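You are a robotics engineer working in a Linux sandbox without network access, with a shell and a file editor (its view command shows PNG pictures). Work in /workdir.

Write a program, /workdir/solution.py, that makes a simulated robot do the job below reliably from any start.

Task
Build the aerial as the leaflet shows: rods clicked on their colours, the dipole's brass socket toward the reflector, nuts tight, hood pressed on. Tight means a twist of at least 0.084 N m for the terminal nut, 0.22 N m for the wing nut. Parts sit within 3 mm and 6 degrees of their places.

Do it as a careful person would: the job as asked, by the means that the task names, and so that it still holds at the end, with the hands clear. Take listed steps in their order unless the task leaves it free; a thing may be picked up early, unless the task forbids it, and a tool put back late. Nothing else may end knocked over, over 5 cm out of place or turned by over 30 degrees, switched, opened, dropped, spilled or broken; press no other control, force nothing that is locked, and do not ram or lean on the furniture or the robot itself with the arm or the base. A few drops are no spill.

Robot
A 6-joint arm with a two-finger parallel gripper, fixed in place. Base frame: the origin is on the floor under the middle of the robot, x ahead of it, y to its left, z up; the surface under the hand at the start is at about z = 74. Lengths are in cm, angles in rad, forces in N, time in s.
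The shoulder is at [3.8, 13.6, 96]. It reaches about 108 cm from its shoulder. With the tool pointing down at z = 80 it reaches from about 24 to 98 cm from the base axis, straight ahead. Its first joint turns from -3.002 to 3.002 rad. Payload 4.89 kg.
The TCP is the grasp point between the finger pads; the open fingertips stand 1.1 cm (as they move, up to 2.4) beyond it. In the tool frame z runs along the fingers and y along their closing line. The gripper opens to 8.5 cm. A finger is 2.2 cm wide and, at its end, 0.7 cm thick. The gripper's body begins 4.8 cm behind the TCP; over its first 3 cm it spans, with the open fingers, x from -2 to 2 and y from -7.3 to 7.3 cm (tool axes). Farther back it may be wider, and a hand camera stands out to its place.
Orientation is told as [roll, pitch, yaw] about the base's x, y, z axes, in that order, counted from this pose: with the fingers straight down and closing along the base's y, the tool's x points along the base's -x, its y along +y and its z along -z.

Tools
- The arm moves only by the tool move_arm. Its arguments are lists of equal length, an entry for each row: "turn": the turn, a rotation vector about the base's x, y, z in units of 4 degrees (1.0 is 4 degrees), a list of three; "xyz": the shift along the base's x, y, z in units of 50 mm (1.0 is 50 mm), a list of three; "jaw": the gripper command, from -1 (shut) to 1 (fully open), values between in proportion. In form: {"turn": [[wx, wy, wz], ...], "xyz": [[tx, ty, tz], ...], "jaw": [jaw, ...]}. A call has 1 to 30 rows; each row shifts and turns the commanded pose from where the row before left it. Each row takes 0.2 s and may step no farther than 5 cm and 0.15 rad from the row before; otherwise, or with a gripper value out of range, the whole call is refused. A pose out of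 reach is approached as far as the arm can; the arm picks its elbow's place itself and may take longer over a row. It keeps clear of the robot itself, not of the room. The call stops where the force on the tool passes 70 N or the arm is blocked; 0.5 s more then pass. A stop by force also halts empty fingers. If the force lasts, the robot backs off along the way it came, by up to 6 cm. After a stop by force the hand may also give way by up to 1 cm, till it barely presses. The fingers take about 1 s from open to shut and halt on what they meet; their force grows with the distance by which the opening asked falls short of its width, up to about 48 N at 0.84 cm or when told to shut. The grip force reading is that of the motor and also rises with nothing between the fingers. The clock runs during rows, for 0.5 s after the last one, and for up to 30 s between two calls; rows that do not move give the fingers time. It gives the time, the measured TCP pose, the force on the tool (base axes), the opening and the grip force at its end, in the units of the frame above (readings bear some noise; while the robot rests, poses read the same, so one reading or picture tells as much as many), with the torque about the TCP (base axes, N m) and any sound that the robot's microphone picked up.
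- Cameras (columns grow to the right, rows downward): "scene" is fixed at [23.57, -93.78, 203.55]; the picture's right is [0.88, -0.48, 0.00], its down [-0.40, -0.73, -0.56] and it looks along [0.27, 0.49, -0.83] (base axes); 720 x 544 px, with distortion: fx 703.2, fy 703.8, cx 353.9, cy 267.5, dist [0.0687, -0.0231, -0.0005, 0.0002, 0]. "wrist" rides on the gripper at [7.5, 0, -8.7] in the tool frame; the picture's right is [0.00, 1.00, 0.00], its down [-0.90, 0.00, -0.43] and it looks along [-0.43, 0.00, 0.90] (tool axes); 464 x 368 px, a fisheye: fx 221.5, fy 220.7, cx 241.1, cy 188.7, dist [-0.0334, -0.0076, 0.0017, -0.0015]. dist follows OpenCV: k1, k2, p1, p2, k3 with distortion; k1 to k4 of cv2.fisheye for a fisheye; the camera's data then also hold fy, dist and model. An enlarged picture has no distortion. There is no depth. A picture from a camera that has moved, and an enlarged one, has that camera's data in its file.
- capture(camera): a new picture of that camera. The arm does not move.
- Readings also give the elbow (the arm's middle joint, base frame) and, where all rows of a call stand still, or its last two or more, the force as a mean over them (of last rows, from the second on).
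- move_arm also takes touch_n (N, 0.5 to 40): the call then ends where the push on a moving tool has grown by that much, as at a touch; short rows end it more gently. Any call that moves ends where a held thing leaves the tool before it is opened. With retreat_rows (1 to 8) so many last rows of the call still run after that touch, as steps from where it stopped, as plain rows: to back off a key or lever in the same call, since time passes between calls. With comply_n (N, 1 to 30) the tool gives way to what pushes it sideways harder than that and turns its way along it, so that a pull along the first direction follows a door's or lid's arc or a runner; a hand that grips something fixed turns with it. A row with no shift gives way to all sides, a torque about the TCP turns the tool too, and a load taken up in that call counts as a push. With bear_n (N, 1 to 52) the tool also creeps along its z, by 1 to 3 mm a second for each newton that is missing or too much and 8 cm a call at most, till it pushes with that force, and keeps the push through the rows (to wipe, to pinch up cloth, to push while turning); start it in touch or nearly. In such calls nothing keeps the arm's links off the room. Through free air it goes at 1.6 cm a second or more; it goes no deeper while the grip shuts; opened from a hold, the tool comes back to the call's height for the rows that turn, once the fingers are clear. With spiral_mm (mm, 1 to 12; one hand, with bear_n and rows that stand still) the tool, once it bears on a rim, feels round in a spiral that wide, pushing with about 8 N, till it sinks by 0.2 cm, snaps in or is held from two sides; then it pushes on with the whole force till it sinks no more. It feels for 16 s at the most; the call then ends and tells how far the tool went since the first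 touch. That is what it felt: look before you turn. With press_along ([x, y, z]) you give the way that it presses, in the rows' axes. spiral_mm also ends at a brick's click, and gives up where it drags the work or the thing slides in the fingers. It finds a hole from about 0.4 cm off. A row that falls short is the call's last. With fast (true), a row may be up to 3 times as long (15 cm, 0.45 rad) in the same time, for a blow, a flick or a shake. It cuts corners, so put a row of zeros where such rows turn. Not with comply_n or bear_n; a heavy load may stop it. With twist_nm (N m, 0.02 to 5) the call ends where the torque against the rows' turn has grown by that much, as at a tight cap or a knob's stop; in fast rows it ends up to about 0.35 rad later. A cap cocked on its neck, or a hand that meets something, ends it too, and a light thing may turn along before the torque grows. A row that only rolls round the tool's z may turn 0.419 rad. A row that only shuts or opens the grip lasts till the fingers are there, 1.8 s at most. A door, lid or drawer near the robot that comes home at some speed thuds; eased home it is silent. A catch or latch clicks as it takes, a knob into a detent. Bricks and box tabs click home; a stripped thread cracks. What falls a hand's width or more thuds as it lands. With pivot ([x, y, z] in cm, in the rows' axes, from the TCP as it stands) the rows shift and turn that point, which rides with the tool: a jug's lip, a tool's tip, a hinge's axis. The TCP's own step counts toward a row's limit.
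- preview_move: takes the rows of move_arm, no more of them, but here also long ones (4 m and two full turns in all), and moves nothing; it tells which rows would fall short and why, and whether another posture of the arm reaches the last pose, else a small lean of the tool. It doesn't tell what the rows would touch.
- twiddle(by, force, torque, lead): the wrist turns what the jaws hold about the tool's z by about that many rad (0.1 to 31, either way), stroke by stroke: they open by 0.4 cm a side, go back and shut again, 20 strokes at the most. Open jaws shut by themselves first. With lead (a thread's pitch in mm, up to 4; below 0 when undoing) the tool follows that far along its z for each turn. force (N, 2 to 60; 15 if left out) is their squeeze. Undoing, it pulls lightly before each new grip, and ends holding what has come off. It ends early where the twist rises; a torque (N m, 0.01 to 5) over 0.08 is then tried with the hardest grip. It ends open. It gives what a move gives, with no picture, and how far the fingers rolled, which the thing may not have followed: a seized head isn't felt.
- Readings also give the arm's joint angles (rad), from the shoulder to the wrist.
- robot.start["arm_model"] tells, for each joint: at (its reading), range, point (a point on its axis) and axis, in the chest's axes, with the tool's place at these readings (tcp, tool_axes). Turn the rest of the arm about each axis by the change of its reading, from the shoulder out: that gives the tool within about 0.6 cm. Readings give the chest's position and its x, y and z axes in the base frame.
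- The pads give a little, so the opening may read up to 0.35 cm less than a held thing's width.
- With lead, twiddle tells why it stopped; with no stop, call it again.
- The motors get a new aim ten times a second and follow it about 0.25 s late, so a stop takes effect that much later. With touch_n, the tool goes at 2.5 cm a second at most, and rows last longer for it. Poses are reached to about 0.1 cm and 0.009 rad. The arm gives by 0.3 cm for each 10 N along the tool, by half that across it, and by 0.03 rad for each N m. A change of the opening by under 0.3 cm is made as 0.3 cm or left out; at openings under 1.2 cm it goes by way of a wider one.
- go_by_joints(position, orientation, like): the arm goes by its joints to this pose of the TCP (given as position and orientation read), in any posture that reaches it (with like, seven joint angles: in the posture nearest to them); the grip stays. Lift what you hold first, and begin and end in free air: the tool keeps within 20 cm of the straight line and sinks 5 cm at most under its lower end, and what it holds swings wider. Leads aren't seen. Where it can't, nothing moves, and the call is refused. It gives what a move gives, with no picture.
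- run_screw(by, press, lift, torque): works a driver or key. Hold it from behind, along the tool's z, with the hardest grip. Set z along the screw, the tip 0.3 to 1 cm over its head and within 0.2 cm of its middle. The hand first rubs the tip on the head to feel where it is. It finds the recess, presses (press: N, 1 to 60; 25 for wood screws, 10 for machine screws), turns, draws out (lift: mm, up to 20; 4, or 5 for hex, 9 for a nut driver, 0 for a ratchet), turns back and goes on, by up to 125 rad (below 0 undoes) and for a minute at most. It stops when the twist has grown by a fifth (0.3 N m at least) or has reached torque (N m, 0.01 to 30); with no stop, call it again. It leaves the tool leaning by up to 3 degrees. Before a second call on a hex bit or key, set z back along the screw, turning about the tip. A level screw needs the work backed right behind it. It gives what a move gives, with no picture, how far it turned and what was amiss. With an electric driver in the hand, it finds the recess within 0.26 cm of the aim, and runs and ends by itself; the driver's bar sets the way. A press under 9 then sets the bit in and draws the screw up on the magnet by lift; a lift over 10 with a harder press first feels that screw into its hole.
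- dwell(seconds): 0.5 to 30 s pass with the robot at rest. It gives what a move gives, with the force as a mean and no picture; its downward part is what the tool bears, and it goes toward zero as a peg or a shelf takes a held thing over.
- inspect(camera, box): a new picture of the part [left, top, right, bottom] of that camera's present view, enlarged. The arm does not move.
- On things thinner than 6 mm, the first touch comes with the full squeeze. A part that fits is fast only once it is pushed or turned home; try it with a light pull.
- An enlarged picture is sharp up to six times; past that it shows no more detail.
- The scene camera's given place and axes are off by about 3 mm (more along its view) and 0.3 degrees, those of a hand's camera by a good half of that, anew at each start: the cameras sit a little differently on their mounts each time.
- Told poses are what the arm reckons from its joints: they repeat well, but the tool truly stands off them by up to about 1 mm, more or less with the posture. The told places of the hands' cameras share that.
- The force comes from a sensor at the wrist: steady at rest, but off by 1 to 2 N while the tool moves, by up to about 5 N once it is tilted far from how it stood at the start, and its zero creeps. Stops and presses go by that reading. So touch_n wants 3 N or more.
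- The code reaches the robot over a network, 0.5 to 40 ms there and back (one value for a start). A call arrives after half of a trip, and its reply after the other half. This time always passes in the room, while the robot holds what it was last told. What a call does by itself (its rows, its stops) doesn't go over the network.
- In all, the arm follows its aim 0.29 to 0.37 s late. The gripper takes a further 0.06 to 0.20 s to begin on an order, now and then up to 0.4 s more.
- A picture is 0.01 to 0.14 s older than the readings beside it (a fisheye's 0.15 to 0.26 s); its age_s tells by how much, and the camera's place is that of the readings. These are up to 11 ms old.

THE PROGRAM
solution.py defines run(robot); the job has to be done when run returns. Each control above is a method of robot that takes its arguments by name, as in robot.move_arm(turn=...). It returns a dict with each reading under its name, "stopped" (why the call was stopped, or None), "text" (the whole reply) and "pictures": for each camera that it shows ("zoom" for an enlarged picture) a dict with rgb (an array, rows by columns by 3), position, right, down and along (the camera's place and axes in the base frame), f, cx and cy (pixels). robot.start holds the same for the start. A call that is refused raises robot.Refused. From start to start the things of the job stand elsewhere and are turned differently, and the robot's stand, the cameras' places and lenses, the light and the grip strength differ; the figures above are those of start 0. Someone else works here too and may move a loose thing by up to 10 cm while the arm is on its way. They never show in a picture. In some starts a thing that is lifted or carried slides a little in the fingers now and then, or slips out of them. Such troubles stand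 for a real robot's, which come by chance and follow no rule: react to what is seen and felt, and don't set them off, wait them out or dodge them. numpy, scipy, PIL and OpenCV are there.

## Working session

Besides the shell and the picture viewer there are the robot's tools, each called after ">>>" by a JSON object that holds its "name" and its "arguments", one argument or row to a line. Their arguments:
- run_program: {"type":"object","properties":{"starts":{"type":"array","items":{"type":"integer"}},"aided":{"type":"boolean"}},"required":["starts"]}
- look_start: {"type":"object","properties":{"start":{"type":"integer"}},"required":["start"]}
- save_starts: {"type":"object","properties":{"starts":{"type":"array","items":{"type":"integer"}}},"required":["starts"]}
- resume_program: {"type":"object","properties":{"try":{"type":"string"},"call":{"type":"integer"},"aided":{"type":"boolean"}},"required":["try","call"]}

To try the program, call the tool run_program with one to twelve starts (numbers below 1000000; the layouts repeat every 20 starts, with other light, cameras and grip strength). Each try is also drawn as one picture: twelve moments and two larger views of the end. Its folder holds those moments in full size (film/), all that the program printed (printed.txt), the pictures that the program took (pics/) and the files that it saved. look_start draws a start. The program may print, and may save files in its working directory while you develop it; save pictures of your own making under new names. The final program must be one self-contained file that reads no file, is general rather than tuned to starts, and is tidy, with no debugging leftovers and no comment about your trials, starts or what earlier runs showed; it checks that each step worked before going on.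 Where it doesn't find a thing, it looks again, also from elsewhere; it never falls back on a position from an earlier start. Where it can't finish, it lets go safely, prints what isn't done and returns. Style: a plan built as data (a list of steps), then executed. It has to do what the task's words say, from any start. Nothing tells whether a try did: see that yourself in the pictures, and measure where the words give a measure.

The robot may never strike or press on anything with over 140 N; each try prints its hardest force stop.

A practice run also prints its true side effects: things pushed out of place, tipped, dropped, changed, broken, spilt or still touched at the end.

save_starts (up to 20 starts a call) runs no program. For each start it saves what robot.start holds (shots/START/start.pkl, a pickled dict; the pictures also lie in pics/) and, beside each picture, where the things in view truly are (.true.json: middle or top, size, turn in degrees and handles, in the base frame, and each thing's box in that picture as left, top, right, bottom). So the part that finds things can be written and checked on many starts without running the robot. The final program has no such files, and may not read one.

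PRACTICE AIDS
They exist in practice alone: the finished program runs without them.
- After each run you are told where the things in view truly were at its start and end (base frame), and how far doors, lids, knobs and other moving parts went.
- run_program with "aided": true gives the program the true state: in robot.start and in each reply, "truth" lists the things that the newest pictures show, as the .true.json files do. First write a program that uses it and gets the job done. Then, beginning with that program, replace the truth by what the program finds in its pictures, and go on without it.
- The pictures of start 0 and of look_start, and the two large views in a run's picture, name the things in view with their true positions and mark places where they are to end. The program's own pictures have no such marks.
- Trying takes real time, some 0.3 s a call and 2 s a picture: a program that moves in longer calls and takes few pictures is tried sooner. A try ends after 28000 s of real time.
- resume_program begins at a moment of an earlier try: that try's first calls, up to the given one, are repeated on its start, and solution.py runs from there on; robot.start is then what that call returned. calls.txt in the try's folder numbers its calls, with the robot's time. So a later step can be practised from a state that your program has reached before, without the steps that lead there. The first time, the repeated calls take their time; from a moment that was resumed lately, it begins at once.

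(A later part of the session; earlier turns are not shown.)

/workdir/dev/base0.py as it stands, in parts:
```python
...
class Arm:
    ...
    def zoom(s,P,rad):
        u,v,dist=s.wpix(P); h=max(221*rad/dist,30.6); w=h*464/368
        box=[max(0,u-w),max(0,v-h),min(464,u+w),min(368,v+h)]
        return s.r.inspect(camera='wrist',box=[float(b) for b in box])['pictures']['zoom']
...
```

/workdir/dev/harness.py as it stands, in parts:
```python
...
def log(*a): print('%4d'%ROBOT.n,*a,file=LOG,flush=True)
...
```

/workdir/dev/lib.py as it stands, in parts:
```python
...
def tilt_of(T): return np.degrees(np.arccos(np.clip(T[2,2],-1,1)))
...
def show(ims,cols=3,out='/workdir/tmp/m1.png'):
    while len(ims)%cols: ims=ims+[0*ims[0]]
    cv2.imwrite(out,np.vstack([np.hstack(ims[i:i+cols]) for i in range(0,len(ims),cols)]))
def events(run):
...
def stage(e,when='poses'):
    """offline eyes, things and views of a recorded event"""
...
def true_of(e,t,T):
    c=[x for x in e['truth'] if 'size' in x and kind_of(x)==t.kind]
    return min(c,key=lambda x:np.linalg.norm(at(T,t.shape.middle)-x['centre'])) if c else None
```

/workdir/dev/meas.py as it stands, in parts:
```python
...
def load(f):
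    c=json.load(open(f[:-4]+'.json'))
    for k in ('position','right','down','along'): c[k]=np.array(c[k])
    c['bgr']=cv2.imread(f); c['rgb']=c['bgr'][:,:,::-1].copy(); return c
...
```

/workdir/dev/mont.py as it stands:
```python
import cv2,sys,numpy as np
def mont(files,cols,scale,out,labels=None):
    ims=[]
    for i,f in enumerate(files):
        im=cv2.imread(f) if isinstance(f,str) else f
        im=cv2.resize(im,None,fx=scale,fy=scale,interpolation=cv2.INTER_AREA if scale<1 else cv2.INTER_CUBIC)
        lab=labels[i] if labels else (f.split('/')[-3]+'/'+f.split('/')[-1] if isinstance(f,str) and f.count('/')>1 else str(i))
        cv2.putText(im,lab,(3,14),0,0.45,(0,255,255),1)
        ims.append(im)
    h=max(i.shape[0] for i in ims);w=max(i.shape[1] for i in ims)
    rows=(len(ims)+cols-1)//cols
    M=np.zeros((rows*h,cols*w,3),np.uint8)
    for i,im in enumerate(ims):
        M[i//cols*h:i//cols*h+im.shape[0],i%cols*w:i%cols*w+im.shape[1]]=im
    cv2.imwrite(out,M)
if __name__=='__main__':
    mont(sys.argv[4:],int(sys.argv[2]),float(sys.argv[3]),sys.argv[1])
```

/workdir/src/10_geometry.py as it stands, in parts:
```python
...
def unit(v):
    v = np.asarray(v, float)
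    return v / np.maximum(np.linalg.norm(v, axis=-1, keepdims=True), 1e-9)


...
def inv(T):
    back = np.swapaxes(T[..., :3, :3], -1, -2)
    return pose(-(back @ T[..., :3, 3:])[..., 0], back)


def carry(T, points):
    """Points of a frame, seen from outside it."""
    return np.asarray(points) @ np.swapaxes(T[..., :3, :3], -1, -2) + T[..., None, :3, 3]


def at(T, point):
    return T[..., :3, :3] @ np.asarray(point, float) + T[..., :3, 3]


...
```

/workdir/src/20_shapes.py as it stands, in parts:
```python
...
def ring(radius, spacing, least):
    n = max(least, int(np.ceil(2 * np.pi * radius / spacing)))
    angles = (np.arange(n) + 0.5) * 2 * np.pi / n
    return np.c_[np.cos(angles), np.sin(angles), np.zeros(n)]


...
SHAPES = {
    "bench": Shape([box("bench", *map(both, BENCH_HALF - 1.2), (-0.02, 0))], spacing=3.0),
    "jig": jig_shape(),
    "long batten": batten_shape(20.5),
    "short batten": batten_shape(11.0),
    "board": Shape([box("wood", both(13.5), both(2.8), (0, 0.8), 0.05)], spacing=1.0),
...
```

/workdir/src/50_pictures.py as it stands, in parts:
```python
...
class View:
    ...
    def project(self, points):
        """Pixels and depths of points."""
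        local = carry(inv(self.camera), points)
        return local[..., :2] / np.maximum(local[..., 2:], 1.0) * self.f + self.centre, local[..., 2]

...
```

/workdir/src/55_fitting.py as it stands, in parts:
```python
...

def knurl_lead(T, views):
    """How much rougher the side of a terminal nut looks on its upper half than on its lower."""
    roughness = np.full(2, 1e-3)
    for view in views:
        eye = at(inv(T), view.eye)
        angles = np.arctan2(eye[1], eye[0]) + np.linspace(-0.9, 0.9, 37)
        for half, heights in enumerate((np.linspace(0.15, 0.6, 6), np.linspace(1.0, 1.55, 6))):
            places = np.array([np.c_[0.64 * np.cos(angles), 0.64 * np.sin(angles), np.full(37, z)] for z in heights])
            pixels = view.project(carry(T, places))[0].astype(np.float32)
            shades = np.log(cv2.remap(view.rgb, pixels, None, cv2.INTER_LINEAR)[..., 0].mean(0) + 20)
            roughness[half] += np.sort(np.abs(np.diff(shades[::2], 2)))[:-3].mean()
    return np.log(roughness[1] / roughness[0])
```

```bash
cd /workdir; cat src/20_shapes.py; cat dev/lib.py dev/t42.py dev/t27.py
```

```text
# ---------------------------------------------------------------- shapes

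Solid = namedtuple("Solid", "frame half round colour bevel")


def box(colour, xs, ys, zs, bevel=0.0, frame=pose()):
    spans = np.array([xs, ys, zs], float)
    return Solid(frame @ pose(spans.mean(1)), np.abs(spans[:, 1] - spans[:, 0]) / 2, False, colour, bevel)


def tube(colour, start, end, radius):
    start, end = np.array(start, float), np.array(end, float)
    axes = rot(swing_onto(Z, unit(end - start) * np.sign(end[2] - start[2] + 1e-9)))
    half = np.array([radius, radius, np.linalg.norm(end - start) / 2])
    return Solid(pose((start + end) / 2, axes), half, True, colour, 0.0)


def both(size):
    return -size, size


def spread(half, spacing, ends=False):
    """Evenly spread places between -half and half."""
    n = int(np.ceil(2 * half / spacing - 1e-6))
    return np.linspace(-half, half, n + 1) if ends else (np.arange(n) + 0.5) * 2 * half / n - half


def ring(radius, spacing, least):
    n = max(least, int(np.ceil(2 * np.pi * radius / spacing)))
    angles = (np.arange(n) + 0.5) * 2 * np.pi / n
    return np.c_[np.cos(angles), np.sin(angles), np.zeros(n)]


def rim(centre, radius):
    """A circle that shows on a level face, as rows like those of solid_edges."""
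    return [[*(np.array(centre) + n * radius), *np.cross(Z, n), *Z, *Z, 0.0] for n in ring(1, 9, 16)]


def stripe(middle, along, half, normal):
    """A straight line that shows on a face, as rows like those of solid_edges."""
    return [[*(np.array(middle) + u * along), *along, *normal, *normal, 0.0] for u in spread(half, 0.25)]


def globe(n):
    """Directions spread evenly all round."""
    heights, angles = spread(1.0, 2 / n), 2.39996 * np.arange(n)
    return np.c_[np.sqrt(1 - heights ** 2)[:, None] * np.c_[np.cos(angles), np.sin(angles)], heights]


DIRECTIONS = globe(300)


def solid_skin(solid, spacing, ends):
    """Rows of place, normal and area over a solid's surface; with ends, its edges are among them."""
    rows, half = [], solid.half
    if solid.round:
        out, levels = ring(half[0], spacing, 8), spread(half[2], spacing, ends)
        area = 4 * np.pi * half[0] * half[2] / (len(out) * len(levels))
        rows += [[*(n * half[0] + Z * z), *n, area] for n in out for z in levels]
        rows += [[*(n * half[0] * 0.65 + s * Z * half[2]), *(s * Z), np.pi * half[0] ** 2 / len(out)]
                 for n in out for s in both(1)]
    else:
        for i, j, k in ((0, 1, 2), (1, 2, 0), (2, 0, 1)):
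            us, vs, e = spread(half[j], spacing, ends), spread(half[k], spacing, ends), np.eye(3)
            area = 4 * half[j] * half[k] / (len(us) * len(vs))
            rows += [[*(s * half[i] * e[i] + u * e[j] + v * e[k]), *(s * e[i]), area]
                     for u in us for v in vs for s in both(1)]
    rows = np.array(rows)
    return np.c_[carry(solid.frame, rows[:, :3]), rows[:, 3:6] @ solid.frame[:3, :3].T, rows[:, 6]]


def solid_edges(solid, spacing):
    """Rows of place, tangent, the normals of the two faces that meet there, and the edge's rounding."""
    rows, half, e = [], solid.half, np.eye(3)
    if solid.round:
        rows += [[*(Z * z), *Z, *X, *-X, half[0]] for z in spread(half[2], spacing) for _ in both(1)]
        for row in rows[::2]:
            row[3:6] = -Z
        rows += [[*(n * half[0] + s * Z * half[2]), *np.cross(Z, n), *(s * Z), *n, 0.0]
                 for n in ring(half[0], spacing * 0.7, 10) for s in both(1)]
    else:
        core = half - solid.bevel
        for i, j, k in ((0, 1, 2), (1, 2, 0), (2, 0, 1)):
            rows += [[*(u * e[i] + a * core[j] * e[j] + b * core[k] * e[k]), *e[i], *(a * e[j]), *(b * e[k]), solid.bevel]
                     for u in spread(core[i], spacing) for a in both(1) for b in both(1)]
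    rows, R = np.array(rows), solid.frame[:3, :3]
    return np.c_[carry(solid.frame, rows[:, :3]), rows[:, 3:6] @ R.T, rows[:, 6:9] @ R.T, rows[:, 9:12] @ R.T, rows[:, 12]]


class Shape:
    """A rigid thing as coloured boxes and tubes, with marks on its faces."""

    def __init__(self, solids, marks=(), spacing=0.5):
        self.solids = solids
        self.frames = np.array([s.frame for s in solids])
        self.halves = np.array([s.half for s in solids])
        self.rounds = np.array([s.round for s in solids])
        self.corners = [carry(s.frame, [n * s.half[0] + z * Z for n in ring(1, 9, 12) for z in both(s.half[2])] if s.round
                              else list(itertools.product(*map(both, s.half)))) for s in solids]
        self.hull = np.concatenate(self.corners)
        self.low, self.high = self.hull.min(0), self.hull.max(0)
        self.middle, self.radius = (self.low + self.high) / 2, np.linalg.norm(self.high - self.low) / 2
        self.outline = self.bare([solid_skin(s, max(spacing, 0.6), True) for s in solids], -0.03)[0][:, :3]
        self.skin, self.skin_solid = self.bare([solid_skin(s, spacing, False) for s in solids], 0.005)
        self.edges, self.edge_solid = self.bare([solid_edges(s, spacing * 0.6) for s in solids], -0.03)
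        self.edges = np.concatenate([self.edges, *marks])
        self.edge_solid = np.r_[self.edge_solid, np.full(len(self.edges) - len(self.edge_solid), -1)]

    def bare(self, samples, margin):
        """The samples of the solids that are not buried in another solid, and the solid of each."""
        owner = np.concatenate([np.full(len(rows), i) for i, rows in enumerate(samples)])
        rows = np.concatenate(samples)
        distances = self.distances(rows[:, :3] + (0.01 * rows[:, 3:6] if margin > 0 else 0))
        distances[owner, np.arange(len(rows))] = np.inf
        keep = distances.min(0) > margin
        return rows[keep], owner[keep]

    def distances(self, points):
        """Signed distance of each point (columns) from each solid (rows)."""
        back = inv(self.frames)
        p = np.abs(back[:, :3, :3] @ points.T + back[:, :3, 3:])
        p[self.rounds, 0] = np.hypot(p[self.rounds, 0], p[self.rounds, 1])
        p[self.rounds, 1] = -1e3
        q = p - self.halves[..., None]
        return np.sqrt(np.square(np.maximum(q, 0)).sum(1)) + np.minimum(q.max(1), 0)

    def spans(self, eye, rays, which=slice(None), slack=0.0):
        """Where rays from the eye enter and leave each solid, in lengths of the ray."""
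        frames, rounds = self.frames[which], self.rounds[which, None]
        start = (eye - frames[:, None, :3, 3]) @ frames[:, :3, :3]
        ray = rays @ frames[:, :3, :3] + 1e-9
        half = np.maximum(self.halves - slack, 0.01)[which, None]
        t0, t1 = (-half - start) / ray, (half - start) / ray
        enter, leave = np.minimum(t0, t1).max(-1), np.maximum(t0, t1).min(-1)
        if rounds.any():
            a = np.square(ray[..., :2]).sum(-1)
            b = (start * ray)[..., :2].sum(-1) / a
            root = np.sqrt(np.maximum(b * b - (np.square(start[..., :2]).sum(-1) - half[..., 0] ** 2) / a, 0))
            enter = np.where(rounds, np.maximum(enter, -b - root), enter)
            leave = np.where(rounds, np.minimum(leave, -b + root), leave)
        return enter, leave

    def hides(self, points, eye, own=None):
        """Which points the shape hides from the eye; own names a solid for each point that is passed over."""
        enter, leave = self.spans(eye, points - eye, slack=0.02 + 0.4 * np.array([[s.bevel] for s in self.solids]))
        hit = (leave > np.maximum(enter, 0)) & (enter < 0.998)
        if own is not None:
            hit &= np.arange(len(self.solids))[:, None] != own
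        return hit.any(0)

    def shown(self):
        """The area that each sample of the skin shows toward each of the DIRECTIONS."""
        places, normals, areas = self.skin[:, :3], self.skin[:, 3:6], self.skin[:, 6]
        return np.array([np.maximum(normals @ d, 0) * areas * ~self.hides(places, self.middle + 40 * d, self.skin_solid)
                         for d in DIRECTIONS], np.float32)


def saddle(colour, length):
    """The two legs with which a part straddles the boom."""
    return [box(colour, both(length / 2), (s * 0.78, s * 1.26), (-1.2, 0), 0.12) for s in both(1)]


def rod_shape(colour, length):
    ends = [tube(c, (0, s * a, 1.2), (0, s * b, 1.2), r) for s in both(1)
            for c, a, b, r in (("metal", 1.25, length / 2 - 0.5, 0.3), (colour, length / 2 - 0.5, length / 2, 0.36))]
    return Shape([box(colour, both(1.0), both(1.26), (0, 1.8), 0.15)] + saddle(colour, 2.0) + ends, spacing=0.45)


def dipole_shape():
    bend = [(1.5 * np.cos(a), 9.05 + 1.5 * np.sin(a)) for a in np.linspace(0, np.pi, 7)]
    path = [(1.5, 3.7)] + bend + [(-1.5, 3.7)]
    loops = [tube("metal", (a[0], s * a[1], 0.9), (b[0], s * b[1], 0.9), 0.3) for s in both(1) for a, b in zip(path, path[1:])]
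    return Shape([box("black", both(2.1), both(3.7), (0, 1.6), 0.15), box("black", both(1.87), both(3.47), (1.4, 2.0), 0.08),
                  tube("brass", (-2.1, 0, 1.0), (-3.1, 0, 1.0), 0.45)] + saddle("black", 3.0) + loops
                 + [tube("metal", (0, y, 2.0), (0, y, 3.05), 0.2) for y in both(2.1)], spacing=0.7)


def jig_shape():
    bands = [box(colour, (x - 1.5, x + 1.5), both(0.76), (4.49, 6.01), 0.1) for colour, x in STATIONS.items()]
    borders = [stripe((x + end, 0.76 * n[1], 5.25 + 0.76 * n[2]), np.cross(X, n), 0.62, n)
               for x in STATIONS.values() for end in both(1.5) for n in (Y, Z, -Y)]
    pips = [tube("metal", (x, 0, 6), (x, 0, 6.38), 0.3) for x in STATIONS.values()]
    posts = [box("navy", (x - 0.75, x + 0.75), both(1.72), (0.6, 5.45), 0.12) for x in (-4.4, 20.25)]
    caps = [box("black", xs, both(0.77), (4.48, 6.02), 0.08) for xs in ((-11.05, -10.7), (30.4, 30.75))]
    screws = [tube("metal", (x, y, 0.6), (x, y, 0.75), 0.3) for x in (-4.4, 20.25) for y in both(2.7)]
    return Shape([box("navy", (-7.45, 23.95), both(3.5), (0, 0.6), 0.1), box("metal", (-10.7, 30.4), both(0.75), (4.5, 6), 0.1),
                  box("metal", (3.5, 12.5), (-2.85, -1.45), (0.6, 0.61)), tube("metal", (STUD_X, 0, 6), (STUD_X, 0, 7.8), 0.3)]
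                 + bands + pips + posts + caps + screws, borders, spacing=0.8)


def batten_shape(length):
    return Shape([box("wood", both(length / 2), both(3.0), (0, 0.8), 0.05),
                  box("wood", both(length / 2), both(0.72), (0.8, 2.4), 0.08)], spacing=1.0)


STUD_X, BOOM_TOP = -7.8, 6.0
STATIONS = {"black": 0.0, "red": 6.5, "orange": 12.0, "yellow": 17.5, "green": 23.0, "blue": 28.5}
ROD_LENGTHS = {"red": 17.6, "orange": 16.6, "yellow": 15.6, "green": 14.6, "blue": 13.6}
BENCH_HALF = np.array([67.5, 35.5])
SHAPES = {
    "bench": Shape([box("bench", *map(both, BENCH_HALF - 1.2), (-0.02, 0))], spacing=3.0),
    "jig": jig_shape(),
    "long batten": batten_shape(20.5),
    "short batten": batten_shape(11.0),
    "board": Shape([box("wood", both(13.5), both(2.8), (0, 0.8), 0.05)], spacing=1.0),
    "leaflet": Shape([box("paper", both(21.0), both(0.15), (0, 29.7), frame=pose((0, -9.6, 0), rot(-0.47 * X))),
                      box("paper", both(21.0), (-9.6, 9.6), (0, 0.2))], spacing=3.0),
    "reflector": Shape([box("metal", both(0.9), both(12.0), (0, 0.8), 0.06)] + saddle("metal", 1.8),
                       [rim((0, 0, 0.8), 0.38)], spacing=0.7),
    "wing nut": Shape([tube("metal", (0, 0, 0), (0, 0, 0.8), 0.69)]
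                      + [box("metal", both(0.57), both(0.18), both(0.6), 0.06, pose((s * 1.13, 0, 0.96), rot(s * 0.22 * Y)))
                         for s in both(1)], [rim((0, 0, 0.8), 0.31)], spacing=0.25),
    "dipole": dipole_shape(),
    "balun": Shape([box("circuit", both(1.2), both(2.9), (0, 0.16)), box("core", both(0.9), both(0.65), (0.16, 1.3), 0.25)],
                   [rim((0, y, 0.16), 0.28) for y in both(2.1)], spacing=0.4),
    "nut": Shape([tube("brass", (0, 0, 0), (0, 0, 1.7), 0.645)], [rim((0, 0, 1.7), 0.21)], spacing=0.25),
    "hood": Shape([box("grey", both(2.1), both(3.7), (0, 2.9), 0.03)], spacing=0.7),
    **{colour + " rod": rod_shape(colour, length) for colour, length in ROD_LENGTHS.items()},
}


SEATS = {"reflector": (STUD_X, 0, BOOM_TOP), "wing nut": (STUD_X, 0, 6.8), "dipole": (0, 0, BOOM_TOP), "balun": (0, 0, 8.0),
         "first nut": (0, -2.1, 8.16), "second nut": (0, 2.1, 8.16), "hood": (0, 0, 7.6),
         **{colour + " rod": (STATIONS[colour], 0, BOOM_TOP) for colour in ROD_LENGTHS}}
import os; os.environ["OMP_NUM_THREADS"]=os.environ["OPENBLAS_NUM_THREADS"]="1"
import glob,pickle,json,time,sys,os
sys.path.insert(0,'/workdir/dev')
exec(''.join(open(f).read()+'\n\n' for f in sorted(glob.glob('/workdir/src/*.py'))))
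from mont import mont
import meas
def loadset(run):
    d=pickle.load(open(run+'/meta.pkl','rb')); F=sorted(glob.glob(run+'/pics/*zoom.png'),key=lambda f:int(os.path.basename(f).split('_')[0]))
    d['views']=[View(meas.load(f),m['tool'],m['opening']) for f,m in zip(F,d['meta'])]
    for v,m in zip(d['views'],d['meta']): v.tag=m['tag']
    px=np.concatenate([v.small.reshape(-1,3)[::7] for v in d['views'] if v.tag=='survey' or v.tag[0]=='wide']).astype(float)
    L=np.log(px+4); a=L[:,1]-L[:,0]; b=L[:,1]-L[:,2]; m=(a>.22)&(b>-.02)&(a+2*b>.4)&(a<.7)
    d['gains']=BENCH_GREEN/np.median(px[m],0)
    for v in d['views']: v.adjust(pose(),d['gains'])
    return d
def draw(v,things,scale=1,known=()):
    im=cv2.resize(v.rgb[...,::-1].copy(),None,fx=scale,fy=scale,interpolation=cv2.INTER_CUBIC)
    im=(255*(im/255.)**.75).astype(np.uint8)
    for t in things:
        if t.pose is None: continue
        dep=v.expect([k for k in list(things)+list(known) if k is not t and k.pose is not None])[0].ravel()
        P,n,w=contour(t.shape,t.pose,v,dep)
        for p,ww in zip(v.project(P)[0],w): cv2.circle(im,tuple(int(x) for x in (p+.5)*scale-.5+.5),1 if scale>1 else 0,(255,0,255) if ww>.3 else (255,255,0),-1)
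    return im
NAMES={'reflector bar':'reflector','balun board':'balun','wing nut':'wing nut','folded dipole':'dipole','terminal nut':'nut','weather hood':'hood','narrow board':'board','short batten':'short batten','long batten':'long batten','leaflet':'leaflet'}
def kind_of(t):
    if t['name']=='director rod': return {round(l,1):c+' rod' for c,l in ROD_LENGTHS.items()}[t['size'][1]]
    return NAMES.get(t['name'])
def tilt_of(T): return np.degrees(np.arccos(np.clip(T[2,2],-1,1)))
ORDER=['jig','leaflet','board','long batten','short batten','dipole']+[c+' rod' for c in ROD_LENGTHS]+['reflector','hood','balun','nut','nut','wing nut']
def surveyed(run,quiet=True):
    d=loadset(run); V=[v for v in d['views'] if v.tag=='survey']; n=int(run.split('start')[1])%20
    B=Thing('bench'); B.pose=bench_in([pickle.load(open(f'/workdir/shots/{n}/start.pkl','rb'))['pictures']['scene']]+[v.picture for v in V])
    dice=np.random.default_rng(0); known=[B]
    allowed=lambda P:(BENCH_HALF-np.abs(carry(inv(B.pose),P)[...,:2])).min(-1)>0
    for k in ORDER:
        t0=time.time(); th=Thing(k); S=Search(th,V,known,dice); T=S.run(allowed)
        if T is None: print(k,'none'); continue
        th.pose=T; q=S.quality(T); known.append(th)
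        tr=sorted([t for t in d['truth'] if kind_of(t)==k],key=lambda t:np.linalg.norm(t['centre']-th.middle())); th.truth=tr[0] if tr else None
        bad=tr and (np.linalg.norm(th.middle()-tr[0]['centre'])>.7+(k=='leaflet') or abs(tilt_of(T)-tr[0]['tilt'])>15)
        if bad or not quiet: print('%-13s q %.2f seen %.1f tilt %3.0f lift %.1f t %.1f'%(k,*q,tilt_of(T),lowest(th.shape,T),time.time()-t0),(th.middle()-tr[0]['centre']).round(1) if tr else th.middle().round(1),tr[0]['tilt'] if tr else '')
    d['known']=known; return d
def fitted(run):
    d=loadset(run); f=pickle.load(open(run+'/fit.pkl','rb')); d['known']=[]; d['C']=f['C']
    for k,T,tr in f['known']:
        th=Thing(k); th.pose=T; th.truth=tr; d['known'].append(th)
    for v in d['views']: v.adjust(f['C'],d['gains'])
    return d
def asmeas(v): return dict(position=v.eye,right=v.camera[:3,0],down=v.camera[:3,1],along=v.camera[:3,2],f=v.f,cx=v.centre[0],cy=v.centre[1],bgr=v.rgb[...,::-1].copy())
def closeups(d,name,which='tight',k=0):
    i=[i for i,t in enumerate(d['parts']) if kind_of(t)==name][k]
    return [v for v in d['views'] if v.tag==(which,i)],d['parts'][i]
def load2(run):
    d=pickle.load(open(run+'/meta2.pkl','rb')); F=sorted(glob.glob(run+'/pics/*zoom.png'),key=lambda f:int(os.path.basename(f).split('_')[0]))
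    d['views']=[View(meas.load(f),m['tool'],m['opening']) for f,m in zip(F,d['meta'])]
    for v,m in zip(d['views'],d['meta']): v.tag=m['tag']; v.adjust(d['C'],d['gains'])
    d['B']=Thing('bench'); d['B'].pose=d['bench']; d['things']={}
    for n,T in d['poses'].items():
        th=Thing(n,'nut' if n.startswith('nut') else n); th.pose=T; d['things'][n]=th
    return d
def truth_of(d,th,T=None):
    T=th.pose if T is None else T
    tr=[t for t in d['truth'] if kind_of(t)==th.kind]
    if not tr or T is None: return None
    return min(tr,key=lambda t:np.linalg.norm(t['centre']-at(T,th.shape.middle)))
def offline_eyes(d):
    room=Room(None,{n:Thing(n,'nut' if n.startswith('nut') else n) for n in d['poses']}); room.bench.pose=d['bench']
    E=Eyes.__new__(Eyes); E.room=room; E.dice=np.random.default_rng(1); E.gains=d['gains']; E.correction=d['C']; return E
def offline_room(run):
    d=pickle.load(open(run+'/meta2.pkl','rb')); G=pickle.load(open(run+'/gt.pkl','rb'))
    st=pickle.load(open('/workdir/shots/%d/start.pkl'%(int(run.split('start')[1])%20),'rb'))
    N={'nut 1':'first nut','nut 2':'second nut'}
    room=Room(Linkage(st),{N.get(n,n):Thing(N.get(n,n),'nut' if n in N else n) for n in G}); room.bench.pose=d['bench']
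    for n,T in G.items(): room.things[N.get(n,n)].pose=T
    return room
def lean(T): return np.degrees(np.arccos(-T[2,2].clip(-1,1)))
def state_room(path):
    import zlib,base64
    d=pickle.loads(zlib.decompress(base64.b64decode(open(path).read()))); T={n:Thing(n,t['kind']) for n,t in d['th'].items()}
    for n,t in d['th'].items(): T[n].__dict__.update({k:v for k,v in t.items() if k!='shape'})
    L=Linkage(pickle.load(open('/workdir/shots/0/start.pkl','rb'))); room=Room(L,T); room.bench.pose=d['bench']; return room
def zooms(run):
    F=sorted(glob.glob(run+'/pics/*zoom.png'),key=lambda f:int(f.split('/')[-1].split('_')[0]))
    return dict(zip([int(l.split()[0]) for l in open(run+'/calls.txt') if l.split()[-1]=='inspect'][-len(F):],F))
def state_of(path):
    import zlib,base64
    return pickle.loads(zlib.decompress(base64.b64decode(open(path).read())))
def replay(run,state):
    """offline Eyes of a saved state, and a function that gives the views of a range of calls"""
    d=state_of(run+'/state_%s.txt'%state if '/' not in state else state); room=state_room(run+'/state_%s.txt'%state if '/' not in state else state)
    E=Eyes.__new__(Eyes); E.__dict__.update(d['e'],room=room); D=zooms(run)
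    def views(a,b=None,opening=8.53):
        out=[]
        for n in D:
            if a<=n<=(b or a):
                p=meas.load(D[n]); v=View(p,camera_of(p)@inv(E.mount),opening); v.adjust(E.correction,E.gains); v.n=n; out.append(v)
        return out
    return E,room.things,views
def show(ims,cols=3,out='/workdir/tmp/m1.png'):
    while len(ims)%cols: ims=ims+[0*ims[0]]
    cv2.imwrite(out,np.vstack([np.hstack(ims[i:i+cols]) for i in range(0,len(ims),cols)]))
def events(run):
    out=[]
    with open(run+'/events.pkl','rb') as f:
        while True:
            try: out.append(pickle.load(f))
            except EOFError: break
    D=zooms(run)
    for e in out: e['files']=[D.get(n) for n,_,_ in e['shots']]; e['n']=e['shots'][0][0] if e['shots'] else -1; e['run']=run
    return out
LINK=Linkage(pickle.load(open('/workdir/shots/0/start.pkl','rb')))
def stage(e,when='poses'):
    """offline eyes, things and views of a recorded event"""
    TH={n:Thing(n,'nut' if n in('first nut','second nut') else n) for n in e[when]}
    for n,t in TH.items(): t.pose=e[when][n]; t.built=n in e['built']
    room=Room(LINK,TH); room.bench.pose=e['bench']
    E=Eyes.__new__(Eyes); E.room=room; E.dice=np.random.default_rng(1); E.gains=e['gains']; E.correction=e['C']; V=[]
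    for f,(n,tool,op) in zip(e['files'],e['shots']):
        v=View(meas.load(f),tool,op); v.adjust(e['C'],e['gains']); v.n=n; V.append(v)
    return E,TH,V
def true_of(e,t,T):
    c=[x for x in e['truth'] if 'size' in x and kind_of(x)==t.kind]
    return min(c,key=lambda x:np.linalg.norm(at(T,t.shape.middle)-x['centre'])) if c else None
# offline replay of recorded studies: t42.py [kinds=a,b] runs...
exec(open('/workdir/dev/lib.py').read())
np.set_printoptions(precision=2,suppress=True,floatmode='fixed',sign=' ')
kinds=os.environ.get('K','').split(',') if os.environ.get('K') else None
class A: 
    aim=np.eye(4)
    def spread(s): pass
    def travel(s,T): pass
for run in sys.argv[1:]:
    EV=[e for e in events(run) if e['what']=='study' and len(e['files'])==6 and None not in e['files']]; n=bad=0
    for e in EV:
        E,TH,V=stage(e,'poses'); t=TH[e['name']]
        if kinds and t.kind not in kinds: continue
        tr=true_of(e,t,t.pose)
        if not tr or np.linalg.norm(t.middle()-tr['centre'])>1.5: continue
        it=iter(V); E.arm=A(); E.viewpoints=lambda *a:np.array([np.eye(4)]*3); E.view=lambda *a:next(it)
        r=E.study(t); n+=1; old=e['after'][t.name]
        f=lambda T:'lost' if T is None else '%s %3d'%(at(T,t.shape.middle)-tr['centre'],tilt_of(T)-tr['tilt'])
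        if kinds or t.pose is None or np.linalg.norm(t.middle()-tr['centre'])>.3 or abs(tilt_of(t.pose)-tr['tilt'])>5: bad+=1; print(run[-2:],e['n'],'%-10s'%t.name,r,'new',f(t.pose),'old',f(old),tr['tilt'],flush=True)
    print(run[-2:],'n',n,'shown',bad,flush=True)
exec(open('/workdir/dev/lib.py').read())
run,n=sys.argv[1],int(sys.argv[2])
e=[e for e in events(run) if e['shots'] and e['shots'][0][0]<=n<=e['shots'][-1][0]][0]
E,TH,V=stage(e,'after'); t=TH[e['name']]
print(e['what'],e['name'],t.pose is not None and (t.middle().round(2),tilt_of(t.pose)),t.pose is not None and true_of(e,t,t.pose))
show([draw(v,[x for x in TH.values()]) for v in V[1::2]+V[::2]],min(3,len(V)))
```

```bash
cd /workdir; grep -n -i "hood" runs/045_start81/log.txt | cut -c1-220 | head -40; ls runs/045_start81 | head -40; ls runs/045_start81/pics | wc -l; df -h . | tail -1
```

```text
128: 637 study hood True [66.2 -17.2 75.9] tilt 11 lift 0.00 ERR [-0.05 0.04 -0.04] tilt 12/12
129: 637 pick hood w4.20 lean 11/0 hold [0.00 0.00 2.12] out [-0.0 -0.0 3.0] to [36.2 36.4 81.6] tilt 0
132: 645 SETBACK the hood slipped out of the fingers op [4.2, 4.2, 3.64, 3.64]
134: 675 study hood True [46.8 36.5 75.5] tilt 0 lift 0.00 ERR [-0.16 0.13 -0.14] tilt 0/177
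135: 675 pick hood w4.20 lean 0/0 hold [-0.00 -0.00 2.12] out [0.0 0.0 3.0] to [36.2 36.4 81.6] tilt 0
137: 683   in_hand hood near [-0.19 0.06 -0.00][-0.0 0.0 0.0] 0.57 far [-0.19 0.06 -0.08][-0.0 -0.3 0.0] 0.75 ERR [-0.00 0.04 0.02] tilt 0/180
146: 700 SETBACK the hood does not go onto its seat op [4.2, 4.2, 4.2, 4.2]
148: 714 study hood True [64.5 29.4 75.5] tilt 0 lift 0.00 ERR [-0.02 0.14 -0.05] tilt 0/179
149: 714 pick hood w4.20 lean 0/0 hold [-0.00 -0.00 2.12] out [0.0 -0.0 3.0] to [36.2 36.4 81.6] tilt 0
151: 722   in_hand hood near [-0.10 0.06 -0.00][0.0 0.0 -0.0] 0.57 far [-0.13 0.06 0.01][0.0 2.8 0.0] 0.54 ERR [0.02 0.06 0.04] tilt 0/180
160: 739 SETBACK the hood does not go onto its seat op [4.2, 4.2, 4.2, 4.2]
162: 753 study hood True [64.5 29.5 75.5] tilt 0 lift 0.00 ERR [-0.06 0.07 -0.04] tilt 0/180
163: 753 pick hood w4.20 lean 0/0 hold [-0.00 -0.00 2.12] out [0.0 -0.0 3.0] to [36.2 36.4 81.6] tilt 0
165: 761   in_hand hood near [-0.11 0.07 -0.00][0.0 0.0 -0.0] 0.46 far [-0.15 0.07 0.04][0.0 3.7 0.0] 0.52 ERR [-0.05 0.07 -0.00] tilt 0/180
174: 778 SETBACK the hood does not go onto its seat op [4.2, 4.2, 4.2, 4.2]
176: 792 study hood True [64.6 29.4 75.5] tilt 0 lift 0.00 ERR [-0.04 0.07 -0.04] tilt 0/180
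177: 792 pick hood w4.20 lean 0/0 hold [0.00 0.00 2.12] out [0.0 0.0 3.0] to [36.2 36.4 81.6] tilt 0
179: 800   in_hand hood near [-0.11 0.04 -0.00][0.0 0.0 -0.0] 0.49 far [-0.15 0.05 0.02][0.0 2.4 -0.0] 0.55 ERR [-0.03 0.04 0.01] tilt 0/180
188: 817 SETBACK the hood does not go onto its seat op [4.2, 4.2, 4.2, 4.2]
189: 817 === done False click_on hood t 1629.7 cpu 263
190: 817 FAILED click_on hood
calls.txt
events.pkl
film
film.png
log.txt
pics
printed.txt
solution.py
state_00.txt
state_01.txt
state_02.txt
state_03.txt
state_04.txt
state_05.txt
state_06.txt
state_07.txt
state_08.txt
state_09.txt
460
/dev/vda        252G  4.6G   77G   6% /
```

```bash
cd /workdir; cat > dev/t53.py <<'EOF'
# hood views: upside down vs upright
exec(open('/workdir/dev/lib.py').read())
import glob
ims=[]; store=[]
for run in sorted(glob.glob('runs/04[2-5]_start*')):
    if not os.path.exists(run+'/events.pkl') or not glob.glob(run+'/pics/*zoom.png'): continue
    try: EV=[e for e in events(run) if e['what']=='study' and e['name']=='hood' and len(e['files'])==6 and None not in e['files'] and e['after']['hood'] is not None]
    except Exception as x: print(run,x); continue
    for e in EV:
        E,TH,V=stage(e,'after'); t=TH['hood']; tr=true_of(e,t,t.pose)
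        print(run,e['n'],round(tilt_of(t.pose)),tr and tr['tilt'])
        store.append((run,e['n'],tr and tr['tilt']))
        if len(ims)<4 and tr and tr['tilt']>90 or len(ims)>=4 or not ims or True: ims.append(cv2.resize(V[3].rgb[...,::-1],(300,300)))
pickle.dump(store,open('tmp/hoods.pkl','wb'))
show(ims[-24:],6)
EOF
timeout 500 python3 dev/t53.py
```

```text
runs/042_start71 528 6 None
runs/042_start72 515 0 None
runs/042_start73 605 0 0
runs/042_start75 581 0 0
runs/042_start76 583 0 None
runs/044_start74 543 12 13
runs/044_start74 564 0 0
runs/044_start77 542 0 0
runs/044_start78 632 0 0
runs/044_start79 557 11 11
runs/044_start80 524 10 10
runs/045_start76 601 0 None
runs/045_start81 630 12 12
runs/045_start81 668 0 177
runs/045_start81 707 0 179
runs/045_start81 746 0 180
runs/045_start81 785 0 180
runs/045_start82 [Errno 2] No such file or directory: 'runs/045_start82/calls.txt'
runs/045_start83 [Errno 2] No such file or directory: 'runs/045_start83/calls.txt'
runs/045_start84 [Errno 2] No such file or directory: 'runs/045_start84/calls.txt'
runs/045_start86 612 0 0
runs/045_start87 [Errno 2] No such file or directory: 'runs/045_start87/calls.txt'
runs/045_start88 586 0 0
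runs/045_start89 529 0 0
runs/045_start90 540 0 0
```

View /workdir/tmp/m1.png

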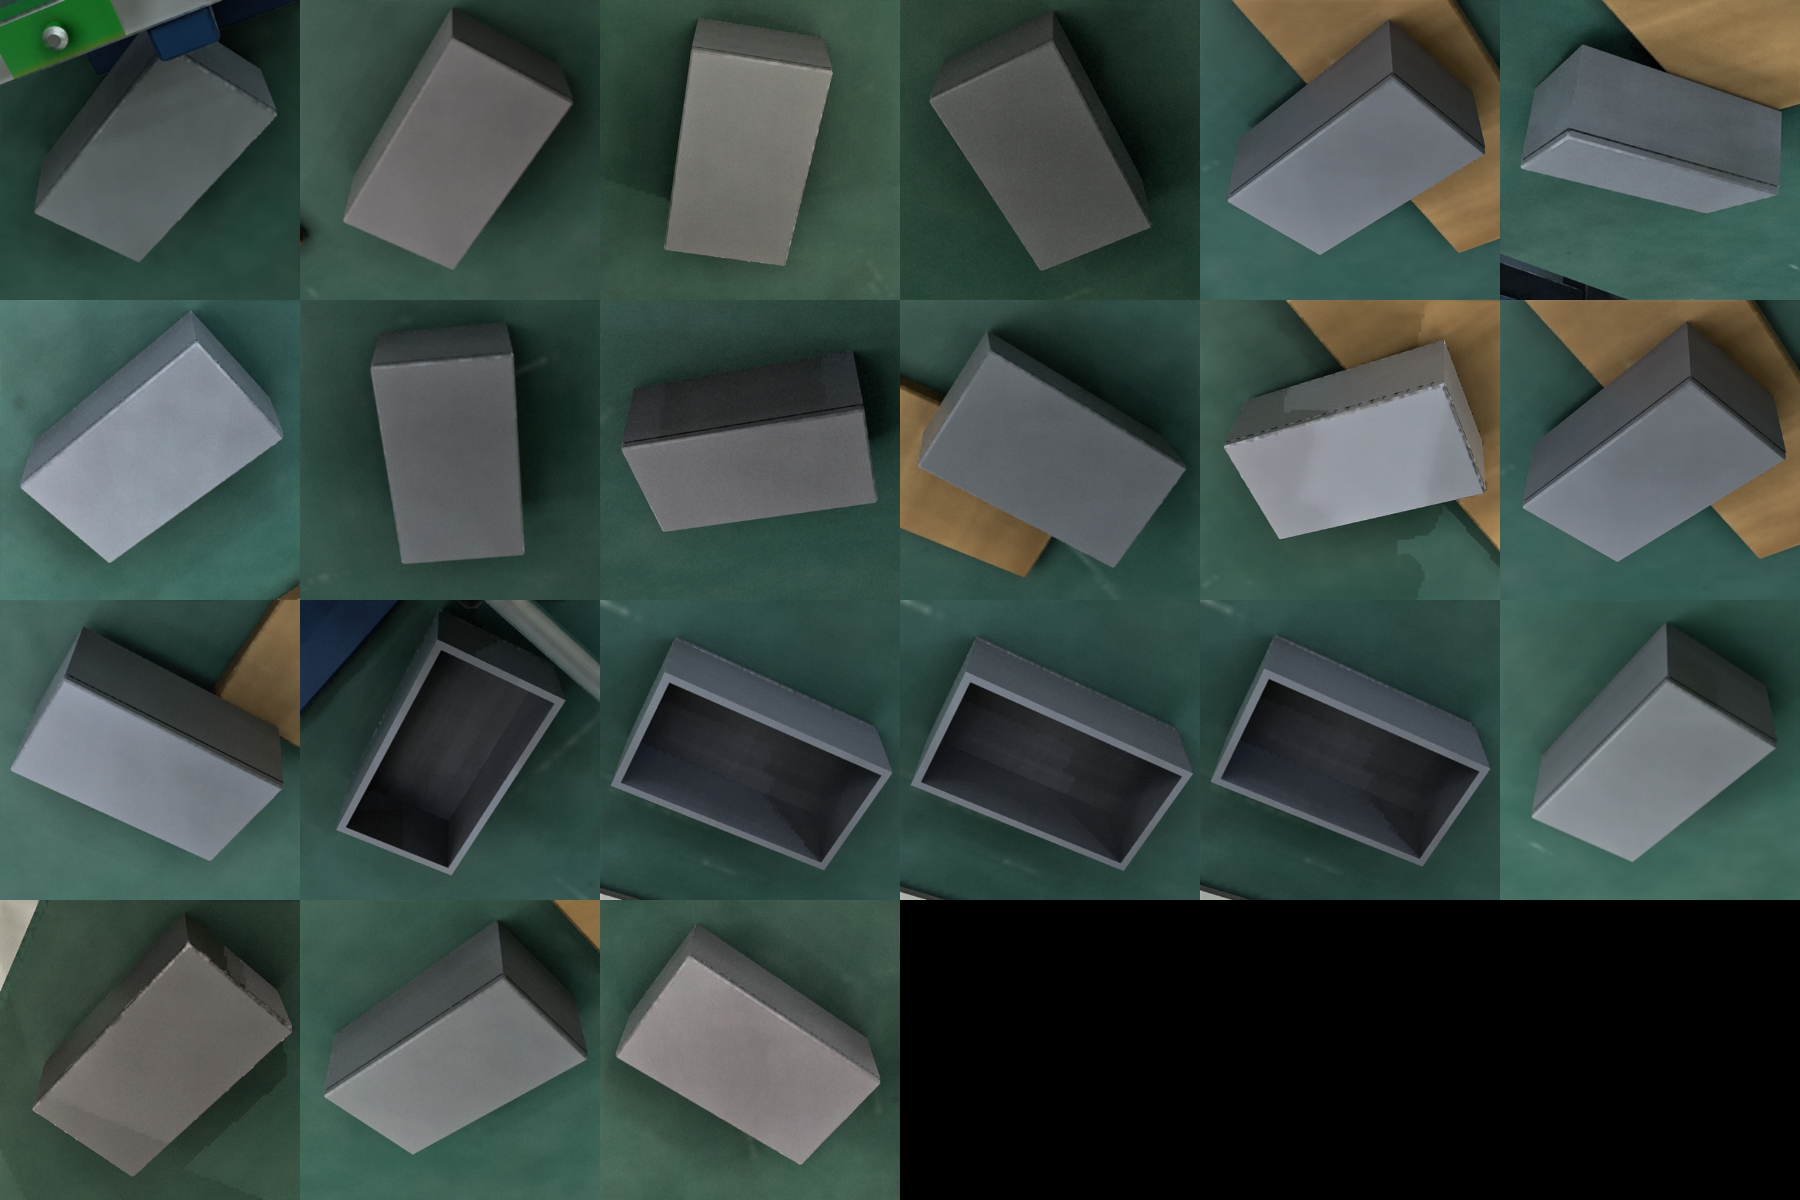

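```bash
cd /workdir; cat dev/ed.py; cat > /tmp/e1.py <<'EOF'
import sys; sys.path.insert(0,'/workdir/dev')
from ed import *
f='/workdir/src/55_fitting.py'
s=open(f).read()
a=s.index('def knurl_lead')
s=s[:a]+'''def shades_at(view, places):
    """The logarithm of a view's brightness at a grid of places."""
    pixels = view.project(places)[0].astype(np.float32)
    return np.log(cv2.remap(view.rgb, pixels, None, cv2.INTER_LINEAR)[..., 0] + 10.0)


'''+s[a:]+'''

def hollow_lead(T, views):
    """How much more the underside of a hood than its top looks like a bright rim round a dark hollow."""
    square, lead = ring(1, 9, 48) / np.abs(ring(1, 9, 48)).max(-1, keepdims=True), 0.0
    borders = np.array([square * (SHAPES["hood"].high - inset) for inset in (0.06, 0.15, 0.5, 0.7)])
    for view in views:
        for side, height in ((-1, 0), (1, SHAPES["hood"].high[2])):
            shades = shades_at(view, carry(T, borders + height * Z))
            facing = side * unit(at(inv(T), view.eye) - height * Z)[2]
            lead -= side * max(facing, 0) * (np.median(shades[:2].max(0) - shades[2:].mean(0)) - 0.25)
    return lead
'''
open(f,'w').write(s)
EOF
python3 /tmp/e1.py; cat > dev/t54.py <<'EOF'
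exec(open('/workdir/dev/lib.py').read())
S=pickle.load(open('tmp/hoods.pkl','rb'))
for run in sorted({r for r,_,_ in S}):
    for e in events(run):
        if (run,e['n']) in [(r,n) for r,n,_ in S]:
            E,TH,V=stage(e,'after'); t=TH['hood']; tr=true_of(e,t,t.pose)
            print(run,e['n'],tr and tr['tilt'],['%.2f'%hollow_lead(t.pose,[v]) for v in V[1::2]])
EOF
timeout 500 python3 dev/t54.py
```

```text
import glob
def sub(old,new,count=1):
    hits=[f for f in sorted(glob.glob('/workdir/src/*.py')) if old in open(f).read()]
    assert len(hits)==1,(hits,old)
    s=open(hits[0]).read(); assert s.count(old)==count,(s.count(old),old)
    open(hits[0],'w').write(s.replace(old,new))
def between(start,end,new):
    hits=[f for f in sorted(glob.glob('/workdir/src/*.py')) if start in open(f).read()]
    assert len(hits)==1,(hits,start)
    s=open(hits[0]).read(); i=s.index(start); j=len(s) if end is None else s.index(end,i+1)
    open(hits[0],'w').write(s[:i]+new+s[j:])
runs/042_start71 528 None ['0.20', '0.18', '0.19']
runs/042_start72 515 None ['0.20', '0.18', '0.19']
runs/042_start73 605 0 ['0.20', '0.18', '0.20']
runs/042_start75 581 0 ['0.20', '0.16', '0.19']
runs/042_start76 583 None ['0.19', '0.15', '0.18']
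runs/044_start74 543 13 ['0.12', '0.07', '0.13']
runs/044_start74 564 0 ['0.18', '0.18', '0.20']
runs/044_start77 542 0 ['0.20', '0.17', '0.19']
runs/044_start78 632 0 ['0.19', '0.13', '0.16']
runs/044_start79 557 11 ['0.21', '0.18', '0.18']
runs/044_start80 524 10 ['0.18', '0.17', '0.21']
runs/045_start76 601 None ['0.19', '0.15', '0.18']
runs/045_start81 630 12 ['0.18', '0.16', '0.19']
runs/045_start81 668 177 ['-1.13', '-0.76', '-0.74']
runs/045_start81 707 179 ['-0.59', '-0.58', '-0.76']
runs/045_start81 746 180 ['-0.61', '-0.62', '-0.75']
runs/045_start81 785 180 ['-0.60', '-0.59', '-0.75']
runs/045_start86 612 0 ['0.19', '0.15', '0.18']
runs/045_start88 586 0 ['0.19', '0.18', '0.17']
runs/045_start89 529 0 ['0.19', '0.15', '0.18']
runs/045_start90 540 0 ['0.20', '0.18', '0.18']
```

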